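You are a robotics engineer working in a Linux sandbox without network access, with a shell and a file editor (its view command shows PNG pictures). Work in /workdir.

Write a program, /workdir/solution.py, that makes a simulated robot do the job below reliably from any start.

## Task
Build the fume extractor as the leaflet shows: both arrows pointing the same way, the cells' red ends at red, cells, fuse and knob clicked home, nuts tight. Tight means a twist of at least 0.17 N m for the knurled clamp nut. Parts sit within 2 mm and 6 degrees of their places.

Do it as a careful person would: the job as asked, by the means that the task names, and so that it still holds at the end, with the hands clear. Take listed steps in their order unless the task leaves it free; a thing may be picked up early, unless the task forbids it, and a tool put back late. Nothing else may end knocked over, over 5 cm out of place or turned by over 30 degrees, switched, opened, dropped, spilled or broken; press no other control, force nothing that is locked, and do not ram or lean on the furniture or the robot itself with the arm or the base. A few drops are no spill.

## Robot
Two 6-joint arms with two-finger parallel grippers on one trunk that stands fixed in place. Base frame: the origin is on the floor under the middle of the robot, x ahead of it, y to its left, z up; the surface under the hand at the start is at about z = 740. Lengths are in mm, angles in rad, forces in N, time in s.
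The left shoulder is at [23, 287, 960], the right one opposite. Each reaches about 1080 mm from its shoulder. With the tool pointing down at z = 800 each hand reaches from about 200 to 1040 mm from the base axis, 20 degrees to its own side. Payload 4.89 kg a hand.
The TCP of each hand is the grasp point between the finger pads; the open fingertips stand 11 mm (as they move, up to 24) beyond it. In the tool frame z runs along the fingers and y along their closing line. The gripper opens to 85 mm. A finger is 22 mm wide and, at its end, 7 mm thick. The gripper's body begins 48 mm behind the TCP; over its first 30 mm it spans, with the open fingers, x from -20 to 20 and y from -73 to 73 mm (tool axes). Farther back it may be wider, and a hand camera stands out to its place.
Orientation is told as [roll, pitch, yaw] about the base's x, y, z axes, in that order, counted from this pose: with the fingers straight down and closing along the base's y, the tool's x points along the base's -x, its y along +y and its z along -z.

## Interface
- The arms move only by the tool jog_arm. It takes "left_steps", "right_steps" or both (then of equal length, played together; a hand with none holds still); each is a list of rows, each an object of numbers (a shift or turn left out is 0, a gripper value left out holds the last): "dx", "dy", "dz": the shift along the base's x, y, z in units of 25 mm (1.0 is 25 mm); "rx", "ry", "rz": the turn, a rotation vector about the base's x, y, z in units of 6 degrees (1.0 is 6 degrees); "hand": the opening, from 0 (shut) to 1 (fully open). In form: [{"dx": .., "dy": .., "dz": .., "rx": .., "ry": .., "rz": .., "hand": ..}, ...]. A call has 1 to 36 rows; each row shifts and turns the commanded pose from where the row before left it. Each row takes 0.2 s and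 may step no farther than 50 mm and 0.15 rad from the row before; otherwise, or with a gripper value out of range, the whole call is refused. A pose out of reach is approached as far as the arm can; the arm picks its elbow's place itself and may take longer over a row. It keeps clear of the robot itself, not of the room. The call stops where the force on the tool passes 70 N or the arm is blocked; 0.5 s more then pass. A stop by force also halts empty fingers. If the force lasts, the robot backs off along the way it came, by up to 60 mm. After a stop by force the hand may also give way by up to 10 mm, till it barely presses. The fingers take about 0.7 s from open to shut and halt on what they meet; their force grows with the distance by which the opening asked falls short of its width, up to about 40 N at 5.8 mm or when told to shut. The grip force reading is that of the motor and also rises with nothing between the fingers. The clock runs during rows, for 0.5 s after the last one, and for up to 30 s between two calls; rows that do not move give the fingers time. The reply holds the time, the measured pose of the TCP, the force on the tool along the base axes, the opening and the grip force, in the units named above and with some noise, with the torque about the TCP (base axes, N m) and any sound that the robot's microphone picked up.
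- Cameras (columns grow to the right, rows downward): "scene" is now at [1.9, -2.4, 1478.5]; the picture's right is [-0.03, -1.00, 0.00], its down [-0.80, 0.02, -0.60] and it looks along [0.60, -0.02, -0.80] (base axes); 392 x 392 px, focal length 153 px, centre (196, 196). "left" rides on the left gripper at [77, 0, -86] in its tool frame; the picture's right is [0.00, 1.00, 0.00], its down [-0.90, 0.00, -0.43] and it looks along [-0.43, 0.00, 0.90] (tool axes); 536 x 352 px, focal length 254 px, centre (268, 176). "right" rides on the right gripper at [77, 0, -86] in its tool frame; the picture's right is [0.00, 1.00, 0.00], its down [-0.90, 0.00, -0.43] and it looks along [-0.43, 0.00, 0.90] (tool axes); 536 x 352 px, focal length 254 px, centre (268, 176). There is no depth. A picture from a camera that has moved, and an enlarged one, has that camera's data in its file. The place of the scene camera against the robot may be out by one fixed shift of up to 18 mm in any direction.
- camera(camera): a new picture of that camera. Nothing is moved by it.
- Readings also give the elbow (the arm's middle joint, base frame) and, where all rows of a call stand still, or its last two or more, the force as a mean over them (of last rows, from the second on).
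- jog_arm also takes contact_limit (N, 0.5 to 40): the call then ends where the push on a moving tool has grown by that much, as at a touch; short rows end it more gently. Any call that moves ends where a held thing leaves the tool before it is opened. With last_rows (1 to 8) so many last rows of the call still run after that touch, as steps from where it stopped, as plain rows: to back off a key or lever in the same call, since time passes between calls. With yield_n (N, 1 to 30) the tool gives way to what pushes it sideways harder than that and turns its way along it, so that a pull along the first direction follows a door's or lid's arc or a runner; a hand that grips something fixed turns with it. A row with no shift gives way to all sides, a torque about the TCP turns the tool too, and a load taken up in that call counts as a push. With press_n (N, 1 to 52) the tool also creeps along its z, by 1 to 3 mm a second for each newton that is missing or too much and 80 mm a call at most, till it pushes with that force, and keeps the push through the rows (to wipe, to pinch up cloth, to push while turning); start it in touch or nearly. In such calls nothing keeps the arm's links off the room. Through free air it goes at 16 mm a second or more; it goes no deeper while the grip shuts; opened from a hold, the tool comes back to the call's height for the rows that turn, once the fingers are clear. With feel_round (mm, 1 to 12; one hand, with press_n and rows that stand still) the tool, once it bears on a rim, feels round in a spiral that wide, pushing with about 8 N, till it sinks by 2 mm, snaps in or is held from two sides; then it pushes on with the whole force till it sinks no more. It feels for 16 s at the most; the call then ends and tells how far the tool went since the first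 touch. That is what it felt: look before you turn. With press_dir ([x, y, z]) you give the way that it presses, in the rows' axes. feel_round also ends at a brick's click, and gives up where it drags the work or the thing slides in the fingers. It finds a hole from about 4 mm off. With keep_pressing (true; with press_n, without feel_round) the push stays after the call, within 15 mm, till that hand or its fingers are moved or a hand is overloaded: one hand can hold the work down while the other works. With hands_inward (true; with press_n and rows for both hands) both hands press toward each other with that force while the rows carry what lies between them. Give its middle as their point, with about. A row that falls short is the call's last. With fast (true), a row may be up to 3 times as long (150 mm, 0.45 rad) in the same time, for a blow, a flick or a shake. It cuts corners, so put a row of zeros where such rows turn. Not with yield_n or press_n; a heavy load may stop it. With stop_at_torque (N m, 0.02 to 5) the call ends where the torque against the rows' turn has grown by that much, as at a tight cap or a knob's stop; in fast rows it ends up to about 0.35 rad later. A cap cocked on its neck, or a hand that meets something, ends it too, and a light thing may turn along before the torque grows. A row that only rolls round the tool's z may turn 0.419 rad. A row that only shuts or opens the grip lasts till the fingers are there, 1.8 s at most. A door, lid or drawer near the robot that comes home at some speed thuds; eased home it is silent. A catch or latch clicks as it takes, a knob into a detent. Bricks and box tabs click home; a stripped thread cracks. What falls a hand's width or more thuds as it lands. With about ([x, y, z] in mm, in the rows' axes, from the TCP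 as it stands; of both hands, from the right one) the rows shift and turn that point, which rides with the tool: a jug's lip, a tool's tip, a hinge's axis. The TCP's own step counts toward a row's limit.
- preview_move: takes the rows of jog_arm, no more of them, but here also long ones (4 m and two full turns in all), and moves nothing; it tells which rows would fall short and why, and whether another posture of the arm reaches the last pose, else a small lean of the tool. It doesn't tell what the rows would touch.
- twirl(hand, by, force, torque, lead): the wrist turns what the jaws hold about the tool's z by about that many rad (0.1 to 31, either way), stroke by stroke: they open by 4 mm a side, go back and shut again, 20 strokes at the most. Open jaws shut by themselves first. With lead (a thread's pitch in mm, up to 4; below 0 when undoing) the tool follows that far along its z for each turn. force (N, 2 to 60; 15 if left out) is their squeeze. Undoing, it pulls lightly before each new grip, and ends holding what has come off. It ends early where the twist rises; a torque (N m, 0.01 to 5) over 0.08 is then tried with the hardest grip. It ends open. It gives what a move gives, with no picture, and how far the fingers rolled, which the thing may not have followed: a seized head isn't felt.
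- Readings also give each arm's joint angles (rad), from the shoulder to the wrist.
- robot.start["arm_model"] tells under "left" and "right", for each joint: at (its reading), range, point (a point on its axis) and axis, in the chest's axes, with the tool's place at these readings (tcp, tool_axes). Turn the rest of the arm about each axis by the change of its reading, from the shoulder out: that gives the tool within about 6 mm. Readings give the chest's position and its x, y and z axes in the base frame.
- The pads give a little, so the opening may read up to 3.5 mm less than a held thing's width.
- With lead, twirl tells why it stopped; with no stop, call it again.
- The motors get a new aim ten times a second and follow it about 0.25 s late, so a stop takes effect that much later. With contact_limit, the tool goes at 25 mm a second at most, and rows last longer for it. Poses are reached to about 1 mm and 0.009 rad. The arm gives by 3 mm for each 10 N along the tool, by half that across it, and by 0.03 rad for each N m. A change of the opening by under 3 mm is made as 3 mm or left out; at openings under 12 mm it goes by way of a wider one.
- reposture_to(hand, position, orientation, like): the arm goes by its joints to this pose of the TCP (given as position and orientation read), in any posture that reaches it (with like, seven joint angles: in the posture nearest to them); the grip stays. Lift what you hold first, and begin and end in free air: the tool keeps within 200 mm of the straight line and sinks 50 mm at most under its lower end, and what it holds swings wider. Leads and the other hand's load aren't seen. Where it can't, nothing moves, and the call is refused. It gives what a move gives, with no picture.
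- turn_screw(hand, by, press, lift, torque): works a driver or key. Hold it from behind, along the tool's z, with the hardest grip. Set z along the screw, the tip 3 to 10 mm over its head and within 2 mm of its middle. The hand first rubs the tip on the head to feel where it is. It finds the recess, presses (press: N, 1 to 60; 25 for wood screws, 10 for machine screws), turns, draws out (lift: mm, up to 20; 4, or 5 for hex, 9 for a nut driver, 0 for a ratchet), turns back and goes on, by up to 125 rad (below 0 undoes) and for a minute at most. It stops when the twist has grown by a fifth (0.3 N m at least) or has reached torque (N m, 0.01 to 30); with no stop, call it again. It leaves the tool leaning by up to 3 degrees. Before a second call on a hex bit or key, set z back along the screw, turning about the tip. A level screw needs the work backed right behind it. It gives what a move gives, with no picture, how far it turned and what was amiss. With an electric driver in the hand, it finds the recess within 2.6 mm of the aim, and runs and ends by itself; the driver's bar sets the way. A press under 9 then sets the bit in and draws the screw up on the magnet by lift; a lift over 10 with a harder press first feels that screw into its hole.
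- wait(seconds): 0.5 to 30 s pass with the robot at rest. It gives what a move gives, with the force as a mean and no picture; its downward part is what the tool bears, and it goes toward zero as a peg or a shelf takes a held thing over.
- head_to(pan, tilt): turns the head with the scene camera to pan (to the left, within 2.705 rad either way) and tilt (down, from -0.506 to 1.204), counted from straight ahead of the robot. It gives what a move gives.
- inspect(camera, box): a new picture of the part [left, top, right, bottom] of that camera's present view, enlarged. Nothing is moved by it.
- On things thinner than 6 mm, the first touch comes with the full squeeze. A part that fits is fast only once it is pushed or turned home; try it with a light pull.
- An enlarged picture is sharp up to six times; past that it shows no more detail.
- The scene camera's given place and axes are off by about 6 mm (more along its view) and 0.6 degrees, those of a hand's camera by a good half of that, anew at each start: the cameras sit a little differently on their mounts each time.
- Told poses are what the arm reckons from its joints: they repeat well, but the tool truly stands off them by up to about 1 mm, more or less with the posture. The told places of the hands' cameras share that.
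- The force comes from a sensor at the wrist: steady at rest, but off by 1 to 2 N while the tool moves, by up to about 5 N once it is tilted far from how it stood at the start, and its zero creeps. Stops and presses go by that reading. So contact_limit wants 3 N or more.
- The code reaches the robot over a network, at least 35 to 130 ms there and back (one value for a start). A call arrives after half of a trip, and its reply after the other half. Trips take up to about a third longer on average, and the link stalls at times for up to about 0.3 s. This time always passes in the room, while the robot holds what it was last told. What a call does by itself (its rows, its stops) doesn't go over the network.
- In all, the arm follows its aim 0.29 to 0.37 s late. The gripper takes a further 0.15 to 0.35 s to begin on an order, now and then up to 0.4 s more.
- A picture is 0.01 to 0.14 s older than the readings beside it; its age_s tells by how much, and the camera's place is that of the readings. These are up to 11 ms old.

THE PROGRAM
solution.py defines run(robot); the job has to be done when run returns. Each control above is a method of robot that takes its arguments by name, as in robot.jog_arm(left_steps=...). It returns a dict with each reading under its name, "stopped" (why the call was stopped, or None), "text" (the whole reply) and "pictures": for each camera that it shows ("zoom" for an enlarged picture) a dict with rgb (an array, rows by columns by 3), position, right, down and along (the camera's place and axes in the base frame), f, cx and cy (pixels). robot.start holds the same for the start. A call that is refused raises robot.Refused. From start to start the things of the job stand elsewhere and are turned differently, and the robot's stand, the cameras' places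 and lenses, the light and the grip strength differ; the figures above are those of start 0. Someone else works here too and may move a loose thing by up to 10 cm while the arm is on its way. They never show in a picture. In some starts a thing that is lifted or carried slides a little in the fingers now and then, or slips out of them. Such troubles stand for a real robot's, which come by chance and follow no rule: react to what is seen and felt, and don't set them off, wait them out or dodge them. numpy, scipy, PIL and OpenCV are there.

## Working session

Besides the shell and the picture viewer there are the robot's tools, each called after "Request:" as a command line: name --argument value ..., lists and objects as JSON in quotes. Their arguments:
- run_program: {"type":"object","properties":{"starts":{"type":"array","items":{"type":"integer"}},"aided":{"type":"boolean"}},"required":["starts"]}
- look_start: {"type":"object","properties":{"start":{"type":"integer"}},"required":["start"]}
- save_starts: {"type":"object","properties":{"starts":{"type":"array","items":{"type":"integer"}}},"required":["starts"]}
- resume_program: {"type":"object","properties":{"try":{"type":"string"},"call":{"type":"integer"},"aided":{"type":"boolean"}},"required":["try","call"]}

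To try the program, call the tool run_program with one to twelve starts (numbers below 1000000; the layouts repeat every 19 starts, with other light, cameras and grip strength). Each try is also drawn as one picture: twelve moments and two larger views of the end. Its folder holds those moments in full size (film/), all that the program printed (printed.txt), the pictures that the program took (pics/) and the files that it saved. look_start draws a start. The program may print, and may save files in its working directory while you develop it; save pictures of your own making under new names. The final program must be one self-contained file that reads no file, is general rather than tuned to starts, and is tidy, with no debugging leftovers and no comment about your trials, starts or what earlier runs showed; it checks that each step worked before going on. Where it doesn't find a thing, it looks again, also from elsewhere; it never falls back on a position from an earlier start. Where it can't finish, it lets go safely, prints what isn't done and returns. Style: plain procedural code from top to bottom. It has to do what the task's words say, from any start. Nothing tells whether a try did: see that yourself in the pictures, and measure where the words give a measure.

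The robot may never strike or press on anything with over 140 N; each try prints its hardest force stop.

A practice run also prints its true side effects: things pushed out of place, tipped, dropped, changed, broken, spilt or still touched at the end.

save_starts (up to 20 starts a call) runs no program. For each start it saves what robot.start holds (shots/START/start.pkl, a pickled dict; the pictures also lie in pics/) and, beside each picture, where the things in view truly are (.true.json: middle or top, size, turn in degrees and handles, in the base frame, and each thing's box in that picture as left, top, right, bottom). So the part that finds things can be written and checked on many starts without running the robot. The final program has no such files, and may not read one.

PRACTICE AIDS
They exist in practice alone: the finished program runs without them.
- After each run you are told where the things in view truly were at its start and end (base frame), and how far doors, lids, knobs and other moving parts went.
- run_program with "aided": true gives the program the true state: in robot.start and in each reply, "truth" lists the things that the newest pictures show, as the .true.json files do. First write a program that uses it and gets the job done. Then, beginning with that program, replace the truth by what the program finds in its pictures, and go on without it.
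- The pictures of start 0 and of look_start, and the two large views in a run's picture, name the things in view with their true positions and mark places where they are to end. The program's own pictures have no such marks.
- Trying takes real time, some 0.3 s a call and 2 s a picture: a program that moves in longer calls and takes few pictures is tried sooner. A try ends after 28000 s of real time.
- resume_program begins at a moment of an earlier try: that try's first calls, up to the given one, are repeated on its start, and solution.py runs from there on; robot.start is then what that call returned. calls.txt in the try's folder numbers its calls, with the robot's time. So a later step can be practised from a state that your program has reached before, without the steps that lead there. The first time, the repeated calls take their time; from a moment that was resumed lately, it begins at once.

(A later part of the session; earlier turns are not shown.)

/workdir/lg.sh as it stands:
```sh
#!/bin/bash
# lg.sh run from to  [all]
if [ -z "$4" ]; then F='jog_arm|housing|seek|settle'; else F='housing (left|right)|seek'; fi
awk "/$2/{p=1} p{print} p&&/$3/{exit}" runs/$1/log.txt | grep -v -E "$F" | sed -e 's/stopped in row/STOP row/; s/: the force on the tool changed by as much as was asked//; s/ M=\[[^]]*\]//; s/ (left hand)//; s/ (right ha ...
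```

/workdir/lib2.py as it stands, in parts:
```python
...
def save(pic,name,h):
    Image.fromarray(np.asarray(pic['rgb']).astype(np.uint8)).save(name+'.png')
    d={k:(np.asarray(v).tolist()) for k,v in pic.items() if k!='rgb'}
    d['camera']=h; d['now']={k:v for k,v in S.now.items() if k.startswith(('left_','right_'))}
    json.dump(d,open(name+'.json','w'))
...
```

```bash
cd /workdir && ls runs | tail -12; W=230 ./lg.sh 014_start6 '======= near nut' '======= done far' all | head -120
```

```text
013_start24
013_start25
013_start30
013_start32
013_start33
013_start37
014_start0
014_start11
014_start14
014_start3
014_start5
014_start6
[ 506.1 c333] ======= near nut
[ 506.1 c333] >> study nut
[ 513.4 c334]    jog_arm 14  r p=[-126.2 -215.    85.6] o=[  0.2 -15.2   0. ] F=[-0.1, 0.3, -1.7] w=23.9 g=0.1 
[ 517.2 c336]    jog_arm 14  r p=[-119.4 -208.4   82.8] o=[ -0.1 -14.9 -90.1] F=[-1.0, 0.9, -0.8] w=23.9 g=0.0 
[ 517.2 c337] settle nut w 0.89 sup 0.91 col 0.99 n 325 moved [  3.62  -2.18  -1.36  -8.02 -12.44   0.32] o105_nut.jpg
[ 517.2 c337] recognise nut 2 w 0.91 sup 0.91 col 1.00 n 318 at [-117.03 -214.58    7.02] up [-0.  0.  1.] 0.7s o106_r_nut.jpg
[ 517.2 c337] recognise nut 2 w 0.91 sup 0.91 col 1.00 n 325 at [-117.01 -214.58    7.01] up [0. 0. 1.] 1.9s o107_r_nut.jpg
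[ 517.2 c337] << study True
[ 517.2 c337] plan nut 0.4s cost 4.0 right hold 0 take 2.0 short 0 wide 35
[ 517.2 c337] >> take nut
[ 523.5 c338]    jog_arm 15  r p=[-117.6 -215.8   83.3] o=[ 0.2 -0.3 23. ] F=[-0.3, 0.4, -0.7] w=34.7 g=0.2 
[ 526.2 c339]    jog_arm 10 {'cl': 10} r p=[-117.8 -214.7   47.1] o=[ 0.3  0.3 22.4] F=[-0.6, 0.7, -0.4] w=34.7 g=0.1 
[ 526.2 c340] settle nut w 0.86 sup 0.86 col 1.00 n 159 moved [ 0.13  0.04  0.   -0.01  0.02  0.32] o108_nut.jpg
[ 527.1 c341]    jog_arm 1  r p=[-118.1 -215.    41.7] o=[-0.3 -0.2 23.6] F=[-0.5, 0.0, -0.5] w=34.7 g=0.0 
[ 529.2 c342]    jog_arm 7 {'cl': 6} r p=[-117.9 -214.8   27.6] o=[ 0.2 -0.3 23. ] F=[-1.0, 0.5, -0.7] w=34.7 g=0.0 
[ 530.5 c343]    jog_arm 1  r p=[-117.9 -214.8   27.7] o=[ 0.2 -0.3 23. ] F=[-0.8, 0.7, -0.6] w=23.9 g=40.5 
[ 532.0 c344]    jog_arm 4  r p=[-118.  -215.1   49.4] o=[ 0.2 -0.3 23. ] F=[-0.9, 0.3, -1.4] w=23.9 g=40.6 
[ 532.0 c344] << take True
[ 532.0 c344] >> put_in nut
[ 533.3 c345]    jog_arm 2  r p=[-118.3 -215.5  109.6] o=[ 0.2 -0.2 23. ] F=[-0.6, 0.5, -1.4] w=23.9 g=40.7 
[ 535.4 c346]    jog_arm 7  r p=[ -6.8 -57.9 120.2] o=[ 0.   0.2 29.6] F=[-0.8, 0.1, -0.7] w=23.9 g=40.8 
[ 535.4 c349] settle nut w 0.83 sup 0.83 col 1.00 n 138 moved [-0.02  0.24  0.43  0.13  0.01  0.07] o109_nut.jpg
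[ 535.4 c349] settle nut w 0.83 sup 0.83 col 1.00 n 138 moved [-0.02  0.24  0.43  0.13  0.01  0.07] o110_nut.jpg
[ 535.4 c349] hold True change in tool [ 0.17 -0.02 -0.43  0.01  0.13 -0.07]
[ 535.4 c349] >> line_up 
[ 537.1 c350]    jog_arm 1  r p=[ -7.4 -58.5 111.3] o=[-0.3 -0.6 29.9] F=[0.1, 0.0, -0.9] w=23.9 g=41.2 
[ 538.8 c351]    jog_arm 5  r p=[ -6.6 -57.1 106.2] o=[-0.3 -0.6 29.9] F=[-0.2, 0.2, -0.7] w=23.9 g=40.4 
[ 538.8 c354] settle nut w 0.88 sup 0.88 col 1.00 n 137 moved [-0.    0.3   0.28  0.27  0.02  0.06] o111_nut.jpg
[ 538.8 c354] settle nut w 0.88 sup 0.88 col 1.00 n 137 moved [-0.   -1.62 -0.78 -3.58  0.04  0.04] o112_nut.jpg
[ 538.8 c354] hold True change in tool [ 0.16  0.01 -0.28  0.02  0.27 -0.06]
[ 540.5 c355]    jog_arm 1  r p=[ -6.5 -58.2 111.7] o=[ 0.3 -0.3 29.4] F=[-0.5, -0.2, -0.9] w=23.9 g=40.8 
[ 542.2 c356]    jog_arm 5  r p=[ -6.9 -57.5 106.6] o=[ 0.2 -0.8 29.4] F=[-0.6, 0.0, -0.6] w=23.9 g=40.8 
[ 542.2 c359] settle nut w 0.87 sup 0.87 col 1.00 n 137 moved [-0.    0.01  0.01 -0.03  0.01  0.05] o113_nut.jpg
[ 542.2 c359] settle nut w 0.86 sup 0.86 col 1.00 n 137 moved [-0.   -1.17 -1.13 -0.    0.02  0.05] o114_nut.jpg
[ 542.2 c359] hold True change in tool [ 0.02  0.   -0.01  0.01 -0.03 -0.05]
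[ 543.8 c360]    jog_arm 1  r p=[ -7.  -57.6 110.8] o=[-0.4 -0.6 29.9] F=[-0.5, 0.3, -0.5] w=23.9 g=40.7 
[ 545.5 c361]    jog_arm 5  r p=[ -7.2 -57.8 106.9] o=[-0.4 -0.6 29.4] F=[-0.6, 0.2, -0.7] w=23.9 g=40.8 
[ 545.5 c364] settle nut w 0.89 sup 0.89 col 1.00 n 137 moved [-0.01  0.02  0.04 -0.04  0.02  0.04] o115_nut.jpg
[ 545.5 c364] settle nut w 0.89 sup 0.89 col 1.00 n 137 moved [-0.01  0.02  0.04 -0.04  0.02  0.04] o116_nut.jpg
[ 545.5 c364] hold True change in tool [ 0.04 -0.   -0.04  0.02 -0.04 -0.04]
[ 547.1 c365]    jog_arm 1  r p=[ -7.  -58.2 110.6] o=[ 0.1 -0.7 29.4] F=[-0.5, 0.0, -1.0] w=23.9 g=40.7 
[ 548.6 c366]    jog_arm 4  r p=[ -6.4 -57.  106.5] o=[ 0.1 -0.8 29.4] F=[-0.3, 0.1, -0.8] w=23.9 g=41.1 
[ 548.6 c369] settle nut w 0.88 sup 0.88 col 1.00 n 137 moved [ 0.   -0.04 -0.07  0.04  0.02  0.05] o117_nut.jpg
[ 548.6 c369] settle nut w 0.88 sup 0.88 col 1.00 n 137 moved [ 0.   -0.04 -0.07  0.04  0.02  0.05] o118_nut.jpg
[ 548.6 c369] hold True change in tool [-0.06  0.01  0.07  0.02  0.04 -0.05]
[ 548.6 c369] << line_up True
[ 548.6 c369] >> sink 
[ 551.5 c370]    jog_arm 10 {'cl': 4} r p=[ -6.6 -57.8 103.3] o=[ 0.3 -0.8 29.4] F=[-1.0, -0.7, -0.3] w=23.9 g=41.0 STOP row 8
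[ 551.5 c370] << sink 4.549444962931503
[ 551.5 c370] >> screw_down 
[ 616.4 c371]    twirl 0 {'by': 24, 'torque': 0.24, 'lead': 0.8} r p=[ -7.5 -58.7 101.9] o=[   0.2   -0.4 -131. ] F=[-0.7, 0.3, -0.6] w=35.6 g=0.0 fingers rolled: 18.5 | strokes: 7
[ 616.4 c371] TWIRL {'stopped': None, 'time': 616.4, 'fingers rolled': 18.5, 'strokes': 7}
[ 616.4 c371] << screw_down True
[ 617.3 c372]    jog_arm 1  r p=[ -7.5 -58.7 101.9] o=[   0.2   -0.4 -131. ] F=[-0.7, 0.4, -0.5] w=35.6 g=0.1 
[ 618.5 c373]    jog_arm 3  r p=[ -7.5 -58.7 115.8] o=[   0.2   -0.4 -131. ] F=[-0.5, 0.0, -0.6] w=35.6 g=0.1 
[ 618.5 c373] << put_in True
[ 618.5 c373] >> study nut
[ 619.8 c374]    jog_arm 1  r p=[ -7.5 -58.7 131. ] o=[   0.2   -0.4 -131. ] F=[-0.9, 0.5, -0.5] w=35.6 g=0.1 
[ 624.3 c375]    jog_arm 19  r p=[-14.  -59.  152.8] o=[  0. -15.   0.] F=[0.0, -0.1, -1.4] w=35.6 g=0.0 
[ 628.0 c377]    jog_arm 14  r p=[ -6.4 -52.2 154.6] o=[  0.1 -15.  -90. ] F=[-0.9, 0.7, -0.5] w=35.6 g=0.1 
[ 628.0 c378] settle nut w 0.89 sup 0.90 col 0.99 n 318 moved [-0.79  0.22  1.38 -0.25 -0.16 -4.85] o119_nut.jpg
[ 628.0 c378] recognise nut 2 w 0.90 sup 0.90 col 1.00 n 318 at [ -6.95 -57.73  79.11] up [-0. -0.  1.] 0.5s o120_r_nut.jpg
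[ 628.0 c378] recognise nut 2 w 0.90 sup 0.90 col 1.00 n 318 at [ -6.95 -57.73  79.11] up [ 0. -0.  1.] 2.0s o121_r_nut.jpg
[ 628.0 c378] << study True
[ 628.0 c379] ======= done near nut True [0.97 0.45 0.65]
[ 628.0 c379] ======= far nut
[ 628.0 c379] >> study nut
[ 634.6 c380]    jog_arm 14  r p=[-175.8 -168.9   72.2] o=[ -0.2 -15.1  -0.1] F=[0.3, -0.2, -1.3] w=35.6 g=0.0 
[ 638.2 c382]    jog_arm 14  r p=[-167.1 -163.    71.5] o=[  0.1 -15.  -89.9] F=[-0.5, 1.5, -0.9] w=35.6 g=0.2 
[ 638.2 c383] settle nut w 0.88 sup 0.90 col 0.97 n 318 moved [-0.36 -0.46 -1.01 -0.54  0.58 -1.08] o122_nut.jpg
[ 638.2 c383] recognise nut 2 w 0.88 sup 0.90 col 0.97 n 318 at [-167.04 -168.88   -2.79] up [ 0. -0.  1.] 0.5s o123_r_nut.jpg
[ 638.2 c383] recognise nut 2 w 0.89 sup 0.90 col 0.99 n 318 at [-167.04 -168.88   -2.79] up [ 0. -0.  1.] 3.5s o124_r_nut.jpg
[ 638.2 c383] << study True
[ 638.2 c383] plan nut 0.4s cost 10.3 right hold 0 take 7.1 short 0 wide 35
[ 638.2 c383] >> take nut
[ 644.1 c384]    jog_arm 11  r p=[-168.  -169.    72.5] o=[ 0.3  0.3 -5.4] F=[-0.6, 0.2, -0.2] w=35.6 g=0.0 
[ 646.8 c385]    jog_arm 10 {'cl': 10} r p=[-168.2 -169.8   35.8] o=[-0.1  0.  -5.5] F=[-0.3, 0.0, -0.2] w=35.6 g=0.1 
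[ 646.8 c386] settle nut w 0.85 sup 0.87 col 0.97 n 159 moved [-0.06  0.18  0.04 -0.02  0.01  0.01] o125_nut.jpg
[ 647.8 c387]    jog_arm 1  r p=[-168.1 -169.8   30.8] o=[ 0.   0.  -5.5] F=[-0.3, -0.1, -0.6] w=35.6 g=0.1 
[ 649.8 c388]    jog_arm 7 {'cl': 6} r p=[-168.4 -168.8   16.6] o=[-0.1  0.  -5.5] F=[-0.5, 0.2, -0.4] w=35.6 g=0.1 
[ 651.5 c389]    jog_arm 1  r p=[-168.4 -168.8   16.7] o=[-0.1  0.  -5.5] F=[-0.5, 0.4, -0.4] w=23.2 g=40.2 
[ 653.0 c390]    jog_arm 4  r p=[-168.4 -168.7   38.7] o=[ 0.   0.  -5.5] F=[-1.0, 0.0, -0.8] w=23.2 g=41.0 
[ 653.0 c390] << take True
[ 653.0 c390] >> put_in nut
[ 654.8 c391]    jog_arm 4  r p=[-168.3 -170.2  144.3] o=[-0.1  0.  -5.5] F=[-1.4, 0.0, -0.5] w=23.2 g=40.4 
[ 657.0 c392]    jog_arm 8  r p=[ 70.7  57.1 144.8] o=[-0.5  0.2 29.9] F=[-0.6, -0.1, -0.2] w=23.2 g=40.7 
[ 658.3 c393]    jog_arm 3  r p=[ 71.6  57.3 120.2] o=[-1.   0.2 29.8] F=[-0.7, -0.5, -0.4] w=23.2 g=39.9 
[ 658.3 c396] settle nut w 0.99 sup 0.99 col 1.00 n 106 moved [-0.02 -0.32  0.02 -0.73 -0.26 -0.1 ] o126_nut.jpg
[ 658.3 c396] settle nut w 0.99 sup 0.99 col 1.00 n 106 moved [-0.02  1.23  0.91  2.89 -0.26 -0.11] o127_nut.jpg
[ 658.3 c396] hold True change in tool [ 0.06 -0.16 -0.01 -0.26 -0.73  0.11]
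[ 658.3 c396] >> line_up 
[ 660.2 c397]    jog_arm 2  r p=[ 71.1  58.1 111.5] o=[-0.7  1.  29.8] F=[-0.9, -0.2, -0.3] w=23.2 g=40.8 
[ 661.9 c398]    jog_arm 5  r p=[ 71.3  57.9 107.5] o=[-0.1  1.3 29.3] F=[-0.8, -0.2, -0.3] w=23.2 g=40.9 
[ 661.9 c401] settle nut w 0.99 sup 0.99 col 1.00 n 107 moved [ 0.05 -0.   -0.   -0.03 -0.2  -0.1 ] o128_nut.jpg
[ 661.9 c401] settle nut w 0.99 sup 0.99 col 1.00 n 107 moved [ 0.05 -0.   -0.   -0.03 -0.2  -0.1 ] o129_nut.jpg
[ 661.9 c401] hold True change in tool [ 0.02 -0.06  0.   -0.2  -0.03  0.09]
[ 663.5 c402]    jog_arm 1  r p=[ 71.1  58.1 110.9] o=[-1.3  1.2 29.8] F=[-0.7, 0.3, -0.6] w=23.2 g=41.0 
[ 665.0 c403]    jog_arm 4  r p=[ 70.6  57.4 107.1] o=[-0.7  1.5 29.8] F=[0.4, 0.0, -2.3] w=22.3 g=40.9 
[ 665.0 c406] settle nut w 0.91 sup 0.91 col 1.00 n 106 moved [ 0.07 -0.53  0.18 -0.64 -0.03 -0.11] o130_nut.jpg
[ 665.0 c406] settle nut w 0.82 sup 0.89 col 0.92 n 121 moved [ 0.06 -0.32  0.31 -1.32 -0.06 -0.12] o131_nut.jpg
[ 665.0 c406] hold True change in tool [-0.19  0.05 -0.18 -0.03 -0.64  0.12]
[ 666.8 c407]    jog_arm 1  r p=[ 70.9  58.  112.3] o=[-1.   2.5 30.3] F=[-1.0, -0.2, -0.6] w=22.3 g=40.4 
[ 668.5 c408]    jog_arm 5  r p=[ 70.8  57.2 107. ] o=[-0.8  2.6 30.3] F=[-1.7, -3.1, 1.3] w=22.3 g=40.7 
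[ 668.5 c411] settle nut w 0.92 sup 0.92 col 1.00 n 107 moved [ 0.    0.03 -0.01 -0.77 -0.02 -0.1 ] o132_nut.jpg
[ 668.5 c411] settle nut w 0.91 sup 0.91 col 1.00 n 107 moved [ 0.01 -0.69 -0.72 -0.43 -0.01 -0.08] o133_nut.jpg
[ 668.5 c411] hold True change in tool [ 0.43 -0.    0.03 -0.01 -0.77  0.11]
[ 670.1 c412]    jog_arm 1  r p=[ 71.5  57.2 109.2] o=[-1.5  2.9 30.7] F=[0.3, -4.9, -1.1] w=22.3 g=40.4 
[ 671.6 c413]    jog_arm 4  r p=[ 71.7  57.6 109.2] o=[-1.4  3.4 30.7] F=[-0.9, -6.1, 2.9] w=22.3 g=40.8 
[ 671.6 c416] settle nut w 0.92 sup 0.92 col 1.00 n 107 moved [ 0.01 -0.12 -0.05 -0.33  0.02 -0.09] o134_nut.jpg
[ 671.6 c416] settle nut w 0.92 sup 0.92 col 1.00 n 107 moved [ 0.01 -0.12 -0.05 -0.33  0.02 -0.09] o135_nut.jpg
[ 671.6 c416] hold True change in tool [ 0.05  0.02  0.05  0.02 -0.33  0.1 ]
[ 671.6 c416] << line_up True
[ 671.6 c416] >> sink 
[ 673.8 c417]    jog_arm 15 {'cl': 4} r p=[ 72.1  55.2 112.8] o=[-1.1  3.3 30.7] F=[-1.3, -4.5, 1.0] w=22.3 g=40.8 STOP row 4
[ 673.8 c417] << sink 13.631143098003818
[ 674.7 c418]    jog_arm 1  r p=[ 72.2  55.7 112.8] o=[-1.3  3.4 30.7] F=[-1.3, -6.3, 4.6] w=22.3 g=40.8 
[ 674.7 c418] >> line_up 
[ 675.6 c419]    jog_arm 1  r p=[ 72.2  56.3 113.2] o=[-1.6  3.7 30.6] F=[0.8, -9.2, 8.1] w=22.3 g=40.5 
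[ 677.3 c420]    jog_arm 5  r p=[ 72.3  58.1 112.9] o=[-1.3  3.8 31. ] F=[1.0, -11.3, 18.4] w=22.3 g=40.7 
[ 677.3 c423] settle nut w 0.90 sup 0.90 col 1.00 n 105 moved [ 0.03 -0.37 -0.65  0.74  0.18 -0.09] o136_nut.jpg
```

```bash
cd /workdir && cat bench.py; cat off.py | head -60
```

```text
"""offline survey on saved mosaics: python3 bench.py start..."""
exec(open('/workdir/off.py').read())
from PIL import Image
NAMES={'wire guard':GUARD,'dust filter':DUST,'pleated filter':PLEATED,'carbon filter':CARBON,'fan insert':FAN,'duct cover':COVER,'lithium cell':CELL,'knurled clamp nut':NUT,'flat fuse':FUSE,'speed control knob':KNOB}
B=SimpleNamespace(v=None,pics=0,verbose='-v' in sys.argv,ims=[])
def setup(k):
    d=pickle.load(open(f'/workdir/runs/013_start{k}/mosaic.pkl','rb')); B.d=d; B.pics=0
    S.robot=SimpleNamespace(start=d['start']); S.now=d['start']; S.working='right'; S.held=None; S.misses=[]; S.offset=d['offset']; S.gain=d['gain']
    MOUNT.update(d['MOUNT']); dv.MOUNT.update(d['MOUNT']); S.housing=S.board=d['housing']; S.cloth=np.zeros(MAP_SIZE,np.float32)
    S.parts=[SimpleNamespace(kind=kind,T=None,last=None,worth=0.0,built=False,failed=[]) for kind in SEARCH_ORDER+[CELL,NUT,GUARD]]
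def travel(hand,goal,*a,**k):
    for v in B.d['views']:
        x,y,yaw=v['look']
        if np.abs(aimed(carry(S.board,(x,y,0)),380,yaw,-10)-goal).max()<1e-6:
            B.v=v; S.now=v['now']; S.working=v['hand']; B.big=cv2.imdecode(v['big'],1)
            for j in range(4):
                for i in range(4):
                    t=B.big[352*j:352*j+352,536*i:536*i+536]; t[:]=np.clip(t*(v['wide']['rgb'][88*j:88*j+88,134*i:134*i+134].mean((0,1))/t.mean((0,1))),0,255)
            if B.verbose: print('lookout',v['look'])
            return True
    return False
def hand_for(point):
    x,y,_=carry(inv(S.board),point)
    return next((v['hand'] for v in B.d['views'] if abs(v['look'][0]-x)+abs(v['look'][1]-y)<1),'left')
def call(name,camera=None,box=None):
    w=B.v['wide']; B.pics+=1
    if name=='camera': return {'pictures':{camera:w}}
    s=536/(box[2]-box[0]); M=np.array([[s/4,0,-box[0]*s+0.5*s/4-0.5],[0,s/4,-box[1]*s+0.5*s/4-0.5]])
    rgb=cv2.warpAffine(B.big,M,(536,352),flags=cv2.INTER_CUBIC)
    return {'pictures':{'zoom':{**w,'rgb':rgb,'f':w['f']*s,'cx':(w['cx']-box[0])*s,'cy':(w['cy']-box[1])*s}}}
def error(kind,T):
    m=carry(T,kind.middle); return min((m-np.array(t['centre']) for t in B.d['truth'] if NAMES.get(t['name']) is kind),key=np.linalg.norm)
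_best=best_of
def best_of(f):
    r=_best(f)
    if hasattr(r,'kind'):
        e=np.linalg.norm(error(r.kind,r.T)); B.all.append((r.kind.name,e<8,r.worth))
        if B.verbose: print(f'  {r.kind.name:15s} w {r.worth:.2f} sup {r.support:.2f} col {r.colour:.2f} n {r.count} err {e:5.1f} at',carry(inv(S.board)@r.T,r.kind.middle),r.T[2,:3])
        if (e<8)!=(r.worth>FAIR) and r.worth>0.25:
            im=dv.overlay(r.view,[(r.kind.model,r.T)],1,things()); cv2.putText(im,f'{B.k} {r.kind.name} w{r.worth:.2f} e{e:.0f}',(5,18),0,0.6,(255,255,0),2); B.ims.append(im)
    return r
_rest=resting
def resting(kind,T,view,room):
    r=_rest(kind,T,view,room); r.kind=kind; r.view=view; return r
if __name__=='__main__':
  for k in [a for a in sys.argv[1:] if a!='-v']:
    setup(k); B.all=[]; B.k=k; t=time.time(); survey(FAN)
    print(k,f'{time.time()-t:.0f}s pics {B.pics}',' '.join(f"{p.kind.name.split()[0]}:"+('MISSING' if p.T is None else f'{p.worth:.2f}/{np.linalg.norm(error(p.kind,p.T)):.1f}') for p in S.parts),
          '| false',[(n,round(float(w),2)) for n,ok,w in B.all if not ok and w>0.4],'| weak',[(n,round(float(w),2)) for n,ok,w in B.all if ok and w<0.5],flush=True)
  if B.ims: dv.sheet(B.ims[:12],f'/tmp/bench{sys.argv[1]}.png',3)
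"""offline: load everything and a saved survey"""
import glob, os, time, pickle, json, sys
for _f in sorted(glob.glob('/workdir/src/*.py')): exec(compile(open(_f).read(),_f,'exec'))
np.set_printoptions(suppress=True,precision=2,linewidth=200)
import dv
def load(run):
    m,H,g,views=pickle.load(open(f'/workdir/runs/{run}/survey.pkl','rb')); MOUNT.update(m); dv.MOUNT.update(m)
    S.housing=S.board=H; S.parts=[]; S.held=None; S.cloth=np.zeros(MAP_SIZE,np.float32)
    for v in views: v.blinds=[(gripper(85).whole if m==2.0 else gripper(85).blind,T,m) for _,T,m in v.blinds]
    return views
def truth(k):
    th={}
    for f in glob.glob(f'/workdir/shots/{k%19}/pics/*.true.json'):
        for t in json.load(open(f))['things']: th[(t['name'],tuple(t['centre']))]=t
    return list(th.values())
KINDS={'fan':FAN,'dust':DUST,'pleated':PLEATED,'carbon':CARBON,'guard':GUARD,'cell':CELL,'fuse':FUSE,'knob':KNOB,'cover':COVER,'nut':NUT}
```

```bash
cd /workdir && cat mont.py | head -20; python3 - <<'E'
from PIL import Image
import glob
fs=[glob.glob(f'runs/014_start6/o{n}_*')[0] for n in (128,130,132,134)]
ims=[Image.open(f) for f in fs]; print([i.size for i in ims])
W=max(i.size[0] for i in ims); H=ims[0].size[1]
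m=Image.new('RGB',(W,H*4))
for k,i in enumerate(ims): m.paste(i,(0,k*H))
m.resize((int(W*0.7),int(H*4*0.7))).save('/tmp/a.png')
E
```

```text
import sys
from PIL import Image, ImageDraw
def mont(out,files,cols=3,scale=1):
    ims=[Image.open(f).convert('RGB') for f in files]
    w=int(max(i.width for i in ims)*scale); h=int(max(i.height for i in ims)*scale)
    rows=(len(ims)+cols-1)//cols
    W=Image.new('RGB',(w*cols,h*rows))
    for k,(im,f) in enumerate(zip(ims,files)):
        if scale!=1: im=im.resize((int(im.width*scale),int(im.height*scale)),Image.LANCZOS)
        d=ImageDraw.Draw(im); d.text((3,3),'/'.join(f.split('/')[-3:])[-45:],fill=(255,255,0))
        W.paste(im,((k%cols)*w,(k//cols)*h))
    W.save(out)
if __name__=='__main__':
    mont(sys.argv[1],sys.argv[4:],int(sys.argv[2]),float(sys.argv[3]))
[(1608, 528), (1608, 528), (1608, 528), (1608, 528)]
```

View /tmp/a.png

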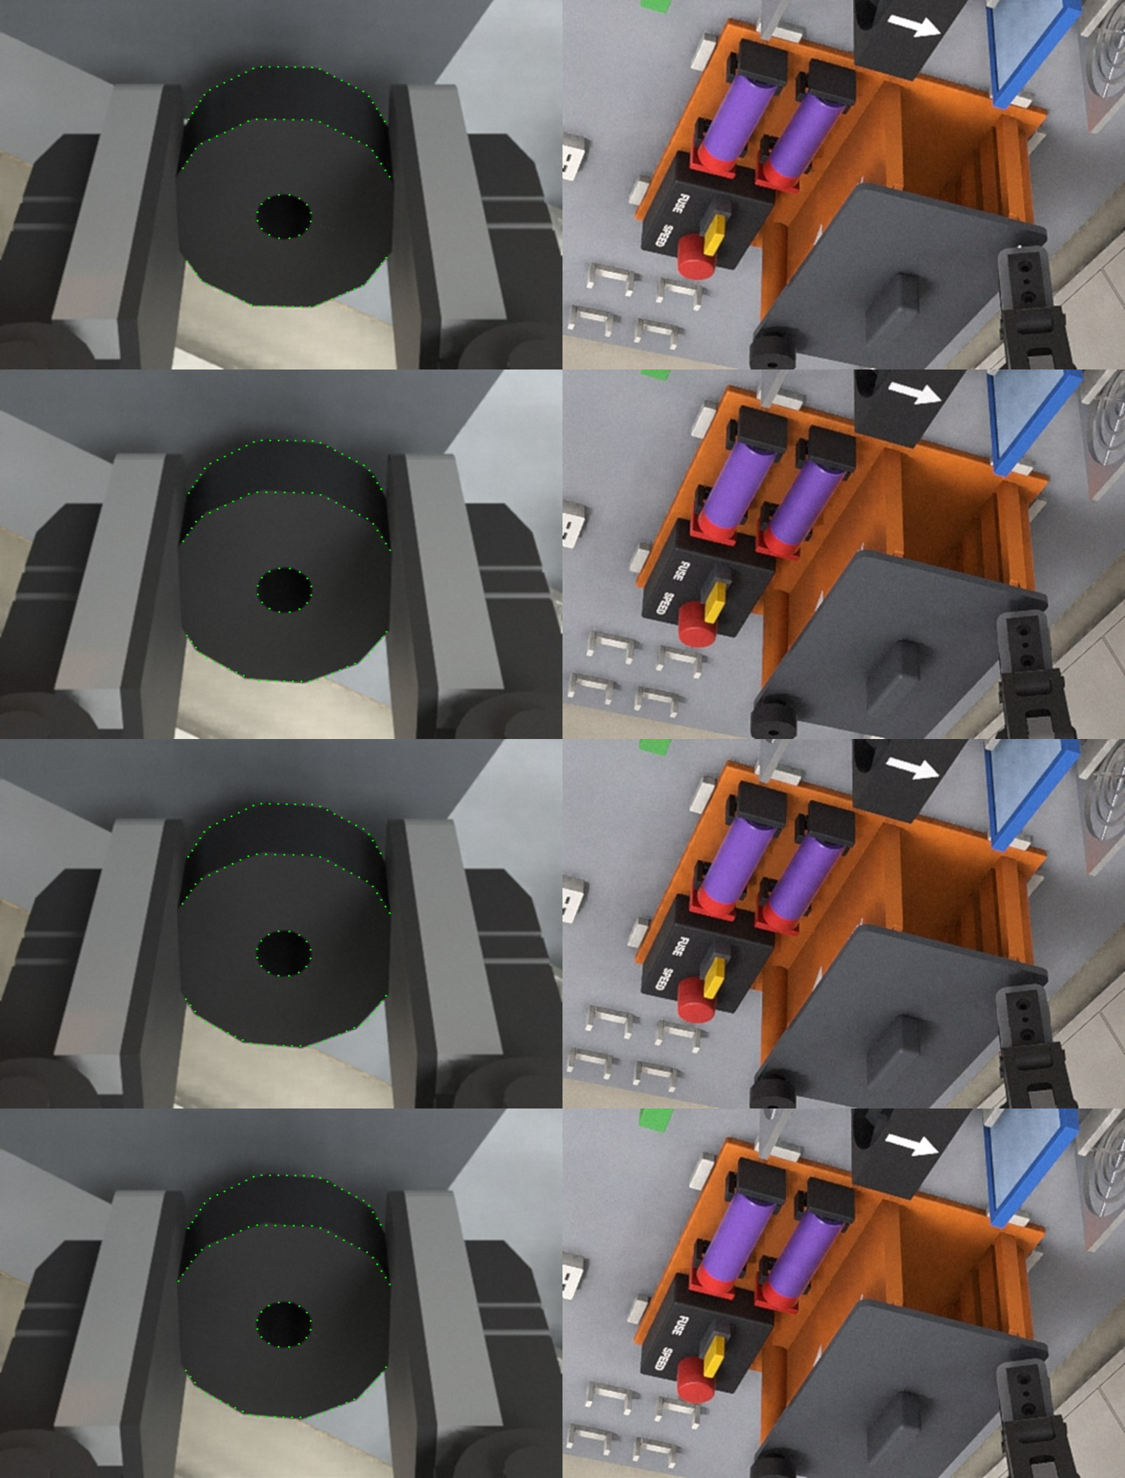

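```bash
cd /workdir && awk '/c40[0-9]\]|c4[12][0-9]\]|c43[0-5]\]/' runs/014_start6/log.txt | grep -E 'jog|housing' | cut -c1-230; ls runs/014_start6/film runs/014_start6/pics | head -30; grep -n "c40[3-9]\|^40[3-9]\|^41" runs/014_start6/calls.txt | head -30
```

```text
[ 661.9 c401] housing left 0.62 [ 1.1  -1.16  3.25  0.31 -0.5   0.17]
[ 663.5 c402]    jog_arm 1  r p=[ 71.1  58.1 110.9] o=[-1.3  1.2 29.8] F=[-0.7, 0.3, -0.6] M=[-0.05, -0.09, 0.01] w=23.2 g=41.0 
[ 665.0 c403]    jog_arm 4  r p=[ 70.6  57.4 107.1] o=[-0.7  1.5 29.8] F=[0.4, 0.0, -2.3] M=[-0.05, -0.01, 0.04] w=22.3 g=40.9 
[ 665.0 c404] housing right 0.69 [ 0.2   0.24  1.12 -0.25  0.19  0.34]
[ 665.0 c406] housing left 0.6 [ 0.81 -1.04  2.24  0.46 -0.62  0.09]
[ 666.8 c407]    jog_arm 1  r p=[ 70.9  58.  112.3] o=[-1.   2.5 30.3] F=[-1.0, -0.2, -0.6] M=[0.02, -0.15, -0.01] w=22.3 g=40.4 
[ 668.5 c408]    jog_arm 5  r p=[ 70.8  57.2 107. ] o=[-0.8  2.6 30.3] F=[-1.7, -3.1, 1.3] M=[0.09, -0.1, 0.02] w=22.3 g=40.7 
[ 668.5 c409] housing right 0.71 [ 0.04  1.22 -2.15 -0.16  0.    0.28]
[ 668.5 c411] housing left 0.63 [ 1.   -1.79  4.99  0.33 -0.63 -0.22]
[ 670.1 c412]    jog_arm 1  r p=[ 71.5  57.2 109.2] o=[-1.5  2.9 30.7] F=[0.3, -4.9, -1.1] M=[-0.09, -0.07, 0.0] w=22.3 g=40.4 
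[ 671.6 c413]    jog_arm 4  r p=[ 71.7  57.6 109.2] o=[-1.4  3.4 30.7] F=[-0.9, -6.1, 2.9] M=[-0.21, -0.18, 0.03] w=22.3 g=40.8 
[ 671.6 c414] housing right 0.7 [-0.93  1.4  -3.06 -0.06  0.21  0.19]
[ 671.6 c416] housing left 0.62 [ 2.05 -3.39  9.19 -0.45 -0.79 -0.38]
[ 673.8 c417]    jog_arm 15 {'contact_limit': 4} r p=[ 72.1  55.2 112.8] o=[-1.1  3.3 30.7] F=[-1.3, -4.5, 1.0] M=[-0.08, -0.15, 0.04] w=22.3 g=40.8 stopped in row 4 (right hand): the force on the tool changed by as much as was as
[ 674.7 c418]    jog_arm 1  r p=[ 72.2  55.7 112.8] o=[-1.3  3.4 30.7] F=[-1.3, -6.3, 4.6] M=[-0.25, -0.12, 0.02] w=22.3 g=40.8 
[ 675.6 c419]    jog_arm 1  r p=[ 72.2  56.3 113.2] o=[-1.6  3.7 30.6] F=[0.8, -9.2, 8.1] M=[-0.48, -0.28, 0.02] w=22.3 g=40.5 
[ 677.3 c420]    jog_arm 5  r p=[ 72.3  58.1 112.9] o=[-1.3  3.8 31. ] F=[1.0, -11.3, 18.4] M=[-0.54, -0.17, 0.03] w=22.3 g=40.7 
[ 677.3 c421] housing right 0.64 [ 1.41 -0.74  4.46  0.03  0.06 -0.03]
[ 677.3 c423] housing left 0.54 [ 0.49 -2.12  6.92 -1.31 -0.4  -0.27]
[ 678.9 c424]    jog_arm 1  r p=[ 70.6  58.2 108.5] o=[-0.7  3.3 30.9] F=[1.4, -9.8, 11.5] M=[-0.51, -0.21, 0.0] w=22.3 g=40.7 
[ 680.3 c425]    jog_arm 4  r p=[ 70.4  57.7 108.4] o=[-0.4  2.7 30.8] F=[1.4, -8.2, 12.9] M=[-0.34, -0.22, -0.01] w=22.3 g=41.4 
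[ 680.3 c426] housing right 0.68 [ 0.64 -0.62  2.07 -0.03  0.02  0.11]
[ 680.3 c428] housing left 0.6 [-0.26 -1.62  4.21 -1.21 -0.72 -0.4 ]
[ 682.4 c429]    jog_arm 1  r p=[ 67.4  60.7 117.3] o=[ 0.2  2.8 31. ] F=[-0.6, 0.6, 0.2] M=[-0.09, -0.06, 0.0] w=22.3 g=40.8 
[ 684.8 c430]    jog_arm 8  r p=[-261.8   72.6  118.7] o=[-0.5  1.6 60.8] F=[-0.8, 0.0, -0.6] M=[0.0, -0.11, 0.01] w=22.3 g=40.7 
[ 686.0 c431]    jog_arm 3  r p=[-261.2   72.7   58.7] o=[-0.4  1.9 60.8] F=[-0.7, 0.2, -0.2] M=[-0.04, -0.1, 0.02] w=22.0 g=41.0 
[ 688.5 c432]    jog_arm 9 {'contact_limit': 10} r p=[-260.5   73.    23.3] o=[-0.4  1.9 60.8] F=[-1.4, 0.2, -0.4] M=[-0.05, -0.2, 0.0] w=22.0 g=40.9 
[ 691.3 c433]    jog_arm 14 {'contact_limit': 3} r p=[-260.6   73.2   15. ] o=[-0.4  1.9 60.8] F=[-1.1, 0.4, 0.1] M=[-0.07, -0.14, 0.02] w=22.0 g=40.9 stopped in row 11 (right hand): the force on the tool changed by as much as was
[ 692.5 c434]    jog_arm 1  r p=[-260.6   73.2   15. ] o=[-0.4  1.9 60.8] F=[-0.8, 0.4, -0.2] M=[-0.08, -0.11, 0.02] w=35.3 g=0.0 
[ 693.6 c435]    jog_arm 2  r p=[-260.6   73.4   28.8] o=[-0.4  1.9 60.8] F=[-0.5, 0.1, -0.8] M=[-0.02, -0.07, -0.02] w=35.3 g=0.1 
runs/014_start6/film:
00_0s.png
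01_39s.png
02_76s.png
03_131s.png
04_189s.png
05_266s.png
06_371s.png
07_513s.png
08_721s.png
09_893s.png
10_1047s.png
11_1204s.png

runs/014_start6/pics:
000_left.json
000_left.png
000_right.json
000_right.png
000_scene.json
000_scene.png
001_zoom.json
001_zoom.png
002_zoom.json
002_zoom.png
003_left.json
003_left.png
004_right.json
004_right.png
008_zoom.json
41:41 60.0 s inspect
403:403 665.0 s jog_arm
404:404 665.0 s inspect
405:405 665.1 s inspect
406:406 665.2 s inspect
407:407 666.8 s jog_arm
408:408 668.5 s jog_arm
409:409 668.5 s inspect
410:410 668.7 s inspect
411:411 668.7 s inspect
412:412 670.1 s jog_arm
413:413 671.6 s jog_arm
414:414 671.6 s inspect
415:415 671.8 s inspect
416:416 671.9 s inspect
417:417 673.8 s jog_arm
418:418 674.7 s jog_arm
419:419 675.6 s jog_arm
```

```bash
cd /workdir && awk '/======= far nut/{p=1} p' runs/014_start5/log.txt | grep -E 'jog|hold|>>|<<' | head -70 | cut -c1-230
```

```text
[1331.4 c831] >> study nut
[1337.7 c832]    jog_arm 14  r p=[-168.9 -132.5   74.2] o=[  0.1 -14.9   0. ] F=[0.2, 0.2, 0.1] M=[-0.01, 0.02, 0.01] w=36.4 g=0.2 
[1341.5 c834]    jog_arm 14  r p=[-161.7 -124.3   74.4] o=[ -0.1 -15.2 -90. ] F=[-0.8, -0.1, -0.5] M=[0.02, -0.14, 0.02] w=36.4 g=0.2 
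[1341.5 c835] << study True
[1341.5 c835] plan nut 0.3s cost 17.0 right hold 0 take 14.9 short 3 wide 28
[1341.5 c835] >> take nut
[1349.6 c836]    jog_arm 24  r p=[-166.1 -131.8   76.4] o=[-7.5  0.7 94.8] F=[0.0, -0.1, 0.0] M=[0.02, -0.02, -0.01] w=28.4 g=0.1 
[1352.1 c837]    jog_arm 9 {'contact_limit': 10} r p=[-167.8 -131.6   41.4] o=[-7.5  0.7 94.7] F=[0.1, 0.0, 0.3] M=[0.0, 0.02, 0.03] w=28.4 g=0.0 
[1353.1 c839]    jog_arm 1  r p=[-166.2 -132.1   36.1] o=[-7.5  0.7 95.1] F=[-0.3, 0.2, 0.3] M=[-0.01, -0.05, 0.01] w=28.4 g=0.1 
[1355.2 c840]    jog_arm 7 {'contact_limit': 6} r p=[-164.9 -131.5   22.6] o=[-7.5  0.7 95.1] F=[0.4, 0.6, 0.1] M=[-0.08, 0.03, 0.0] w=28.4 g=0.1 
[1356.5 c841]    jog_arm 1  r p=[-164.9 -131.3   22.6] o=[-7.3  1.1 95.1] F=[-0.4, 0.3, 0.2] M=[-0.05, -0.04, 0.01] w=23.1 g=32.7 
[1358.0 c842]    jog_arm 4  r p=[-165.3 -131.7   43.8] o=[-7.3  1.1 95.1] F=[0.0, 0.4, -0.3] M=[-0.05, -0.02, -0.03] w=23.1 g=32.5 
[1358.0 c842] << take True
[1358.0 c842] >> put_in nut
[1359.8 c843]    jog_arm 4  r p=[-165.6 -132.5  149.6] o=[-7.3  1.1 95.1] F=[0.3, 0.3, -0.7] M=[-0.04, 0.02, -0.01] w=23.1 g=32.7 
[1362.3 c844]    jog_arm 9  r p=[ 71.6  58.1 151.6] o=[-0.3  0.7 30.3] F=[-0.9, 0.4, 0.0] M=[-0.02, -0.14, 0.0] w=23.1 g=32.5 
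[1363.8 c845]    jog_arm 4  r p=[ 71.4  57.1 124.3] o=[-0.2  0.8 30.3] F=[-0.1, 0.5, 0.3] M=[-0.08, -0.03, -0.01] w=23.1 g=32.6 
[1363.8 c848] hold True change in tool [ 0.14 -0.01  0.1  -0.12 -0.39  0.02]
[1363.8 c848] >> line_up 
[1365.5 c849]    jog_arm 1  r p=[ 71.8  58.5 114.6] o=[-0.2  1.6 29.8] F=[-0.4, -0.1, 0.2] M=[0.01, -0.07, 0.01] w=23.1 g=32.8 
[1367.1 c850]    jog_arm 4  r p=[ 72.5  58.2 111.6] o=[-0.2  1.5 29.8] F=[-0.5, 0.6, 0.4] M=[-0.08, -0.07, 0.01] w=23.1 g=32.6 
[1367.1 c853] hold True change in tool [ 0.05 -0.01 -0.08 -0.08  0.07  0.03]
[1368.7 c854]    jog_arm 1  r p=[ 71.7  57.6 115.2] o=[ 0.2  1.2 30.3] F=[-0.3, 0.6, -0.1] M=[-0.07, -0.08, 0.0] w=23.1 g=32.5 
[1370.4 c855]    jog_arm 5  r p=[ 71.9  58.4 110.5] o=[-0.2  1.6 30.2] F=[-0.1, 0.1, -0.1] M=[0.0, -0.02, 0.0] w=23.1 g=32.9 
[1370.4 c858] hold True change in tool [-0.49 -0.09  0.07 -0.15  1.29  0.06]
[1372.1 c859]    jog_arm 1  r p=[ 71.4  57.8 114.9] o=[-0.3  0.1 29.7] F=[-0.5, 0.4, 0.1] M=[-0.04, -0.08, 0.0] w=23.1 g=33.4 
[1373.6 c860]    jog_arm 4  r p=[ 71.6  57.6 111.7] o=[-0.3  0.1 30.2] F=[-0.4, -1.7, 2.8] M=[0.0, -0.06, 0.01] w=22.8 g=32.4 
[1373.6 c863] hold True change in tool [ 0.36 -0.02  0.   -0.05 -0.8   0.09]
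[1375.3 c864]    jog_arm 1  r p=[ 71.7  58.1 115.1] o=[-0.5  1.2 30.7] F=[-1.0, 0.2, 0.1] M=[0.0, -0.14, -0.01] w=22.8 g=32.6 
[1377.0 c865]    jog_arm 5  r p=[ 71.7  58.1 110.7] o=[-0.6  1.2 30.7] F=[-0.2, 0.2, -0.1] M=[-0.02, -0.05, 0.02] w=22.8 g=32.7 
[1377.0 c868] hold True change in tool [ 0.74  0.03 -0.02 -0.   -1.83  0.11]
[1377.0 c868] << line_up True
[1377.0 c868] >> sink 
[1379.1 c869]    jog_arm 12 {'contact_limit': 4} r p=[ 71.9  56.7 111.4] o=[-0.4  1.1 30.8] F=[-0.9, -0.9, 0.0] M=[0.07, -0.06, 0.02] w=22.4 g=33.0 stopped in row 4 (right hand): the force on the tool changed by as much as was ask
[1379.1 c869] << sink 8.317481218177434
[1380.0 c870]    jog_arm 1  r p=[ 72.2  57.8 116.2] o=[-0.6  1.2 30.7] F=[-0.6, 0.3, 0.1] M=[-0.05, -0.09, -0.03] w=22.4 g=32.1 
[1380.0 c870] >> line_up 
[1380.9 c871]    jog_arm 1  r p=[ 72.   58.5 114.3] o=[-0.5  2.6 30.7] F=[-0.6, 0.1, -0.1] M=[0.01, -0.09, 0.0] w=22.4 g=32.8 
[1382.4 c872]    jog_arm 4  r p=[ 72.9  57.5 111.7] o=[-0.2  3.  30.7] F=[-1.4, -2.0, 2.5] M=[-0.12, -0.09, 0.02] w=22.4 g=32.4 
[1382.4 c875] hold True change in tool [-0.33 -0.01  1.47  0.03  0.37  0.17]
[1384.1 c876]    jog_arm 1  r p=[ 72.3  57.7 114.7] o=[-0.4  3.2 31.2] F=[-0.4, -3.8, -0.6] M=[-0.19, -0.12, 0.01] w=22.4 g=32.5 
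[1385.6 c877]    jog_arm 4  r p=[ 72.1  58.2 113.6] o=[ 0.   2.5 31.2] F=[-0.8, -4.9, 2.2] M=[-0.15, -0.13, 0.0] w=22.4 g=33.2 
[1385.6 c880] hold True change in tool [ 3.46 -1.17 71.74 -0.03 10.66  0.01]
[1388.1 c881]    jog_arm 5  r p=[ 65.9  58.2 158.4] o=[-0.4 -5.9 38.6] F=[-0.3, 0.4, 0.0] M=[-0.06, -0.06, -0.02] w=22.4 g=33.0 
[1389.8 c882]    jog_arm 5  r p=[ 67.1  56.  155.4] o=[-0.8 -6.2 38.6] F=[-0.7, 0.5, -0.1] M=[-0.07, -0.11, -0.01] w=22.4 g=32.8 
[1389.8 c885] hold False change in tool [ 0.  0.  0.  0. -0. -0.]
[1389.8 c885] << line_up False
[1389.8 c885] << put_in False
[1389.8 c885] >> put_down nut
[1392.2 c886]    jog_arm 3  r p=[ 65.6  53.9 236.4] o=[-0.8 -6.1 38.6] F=[0.2, 0.1, -0.1] M=[0.01, 0.03, -0.01] w=22.4 g=32.8 
[1394.5 c887]    jog_arm 8  r p=[-270.1   46.1  227.4] o=[-1.1 -7.4 28.8] F=[0.0, 0.3, 0.0] M=[-0.02, 0.0, 0.0] w=22.4 g=32.7 
[1396.2 c888]    jog_arm 5  r p=[-266.2   47.2  109.2] o=[-0.7 -7.7 28.3] F=[0.2, 0.6, 0.7] M=[-0.08, 0.03, 0.0] w=22.4 g=32.6 
[1398.9 c889]    jog_arm 10 {'contact_limit': 10} r p=[-264.9   47.1   72.6] o=[-1.1 -7.3 27.9] F=[0.0, 0.1, 0.4] M=[0.0, -0.01, 0.02] w=22.4 g=32.9 
[1402.4 c890]    jog_arm 14 {'contact_limit': 3} r p=[-264.3   47.5   59. ] o=[-1.1 -7.2 27.9] F=[-0.2, 0.3, 0.2] M=[-0.03, -0.03, 0.01] w=22.4 g=32.7 
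[1403.7 c891]    jog_arm 1  r p=[-264.3   47.6   59. ] o=[-1.1 -7.2 27.8] F=[-0.2, -0.1, 0.2] M=[0.02, -0.03, 0.02] w=35.5 g=0.2 
[1404.8 c892]    jog_arm 2  r p=[-266.3   47.    72.5] o=[-1.1 -7.3 27.8] F=[0.0, 0.4, -0.3] M=[-0.04, -0.01, -0.03] w=35.5 g=0.0 
[1404.8 c892] << put_down None
[1404.8 c892] >> study nut
[1407.2 c893]    jog_arm 6  r p=[-303.1   45.5   65.6] o=[  0.1 -15.    0. ] F=[0.2, 0.3, 0.3] M=[-0.01, 0.02, -0.02] w=35.5 g=0.0 
[1410.9 c895]    jog_arm 14  r p=[-259.2   88.3   66.9] o=[  0.  -15.  -89.9] F=[-1.4, -0.1, -0.5] M=[0.01, -0.21, 0.05] w=35.5 g=0.0 
[1410.9 c896] << study False
[1410.9 c896] >> survey nut
[1418.0 c897]    jog_arm 23  r p=[  -3.9 -188.6  279.1] o=[-0.1 10.1 70.2] F=[-1.1, 0.1, -0.5] M=[0.0, -0.16, 0.01] w=85.2 g=0.0 
[1430.5 c908]    jog_arm 11  r p=[-131.8   -4.2  277.5] o=[-0.1  9.8  0.1] F=[-0.6, -0.1, 0.0] M=[0.04, -0.1, -0.01] w=85.2 g=0.2 
[1457.4 c933]    jog_arm 15  r p=[-174.  -404.2  402.1] o=[  0.5 -34.9  67.5] F=[1.1, 1.5, 1.1] M=[-0.28, 0.2, 0.05] w=85.2 g=0.0 
[1460.0 c934]    jog_arm 9  l p=[ -0.7 179.1 282.6] o=[ -0.1   9.9 -70.1] F=[-0.1, -0.3, -1.3] M=[0.05, -0.03, -0.04] w=85.2 g=0.0 
[1460.0 c945] << survey None
[1460.0 c945] >> study nut
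[1470.0 c946]    jog_arm 8  l p=[-99.8 171.5 127.3] o=[  0.2   0.2 -30.2] F=[0.5, -0.1, -0.5] M=[0.01, 0.05, -0.02] w=85.2 g=0.0 
[1473.7 c948]    jog_arm 14  l p=[-107.6  183.7  127.4] o=[  -0.1  -15.2 -119.6] F=[0.1, -0.8, -0.4] M=[0.11, 0.03, -0.02] w=85.2 g=0.2 
```

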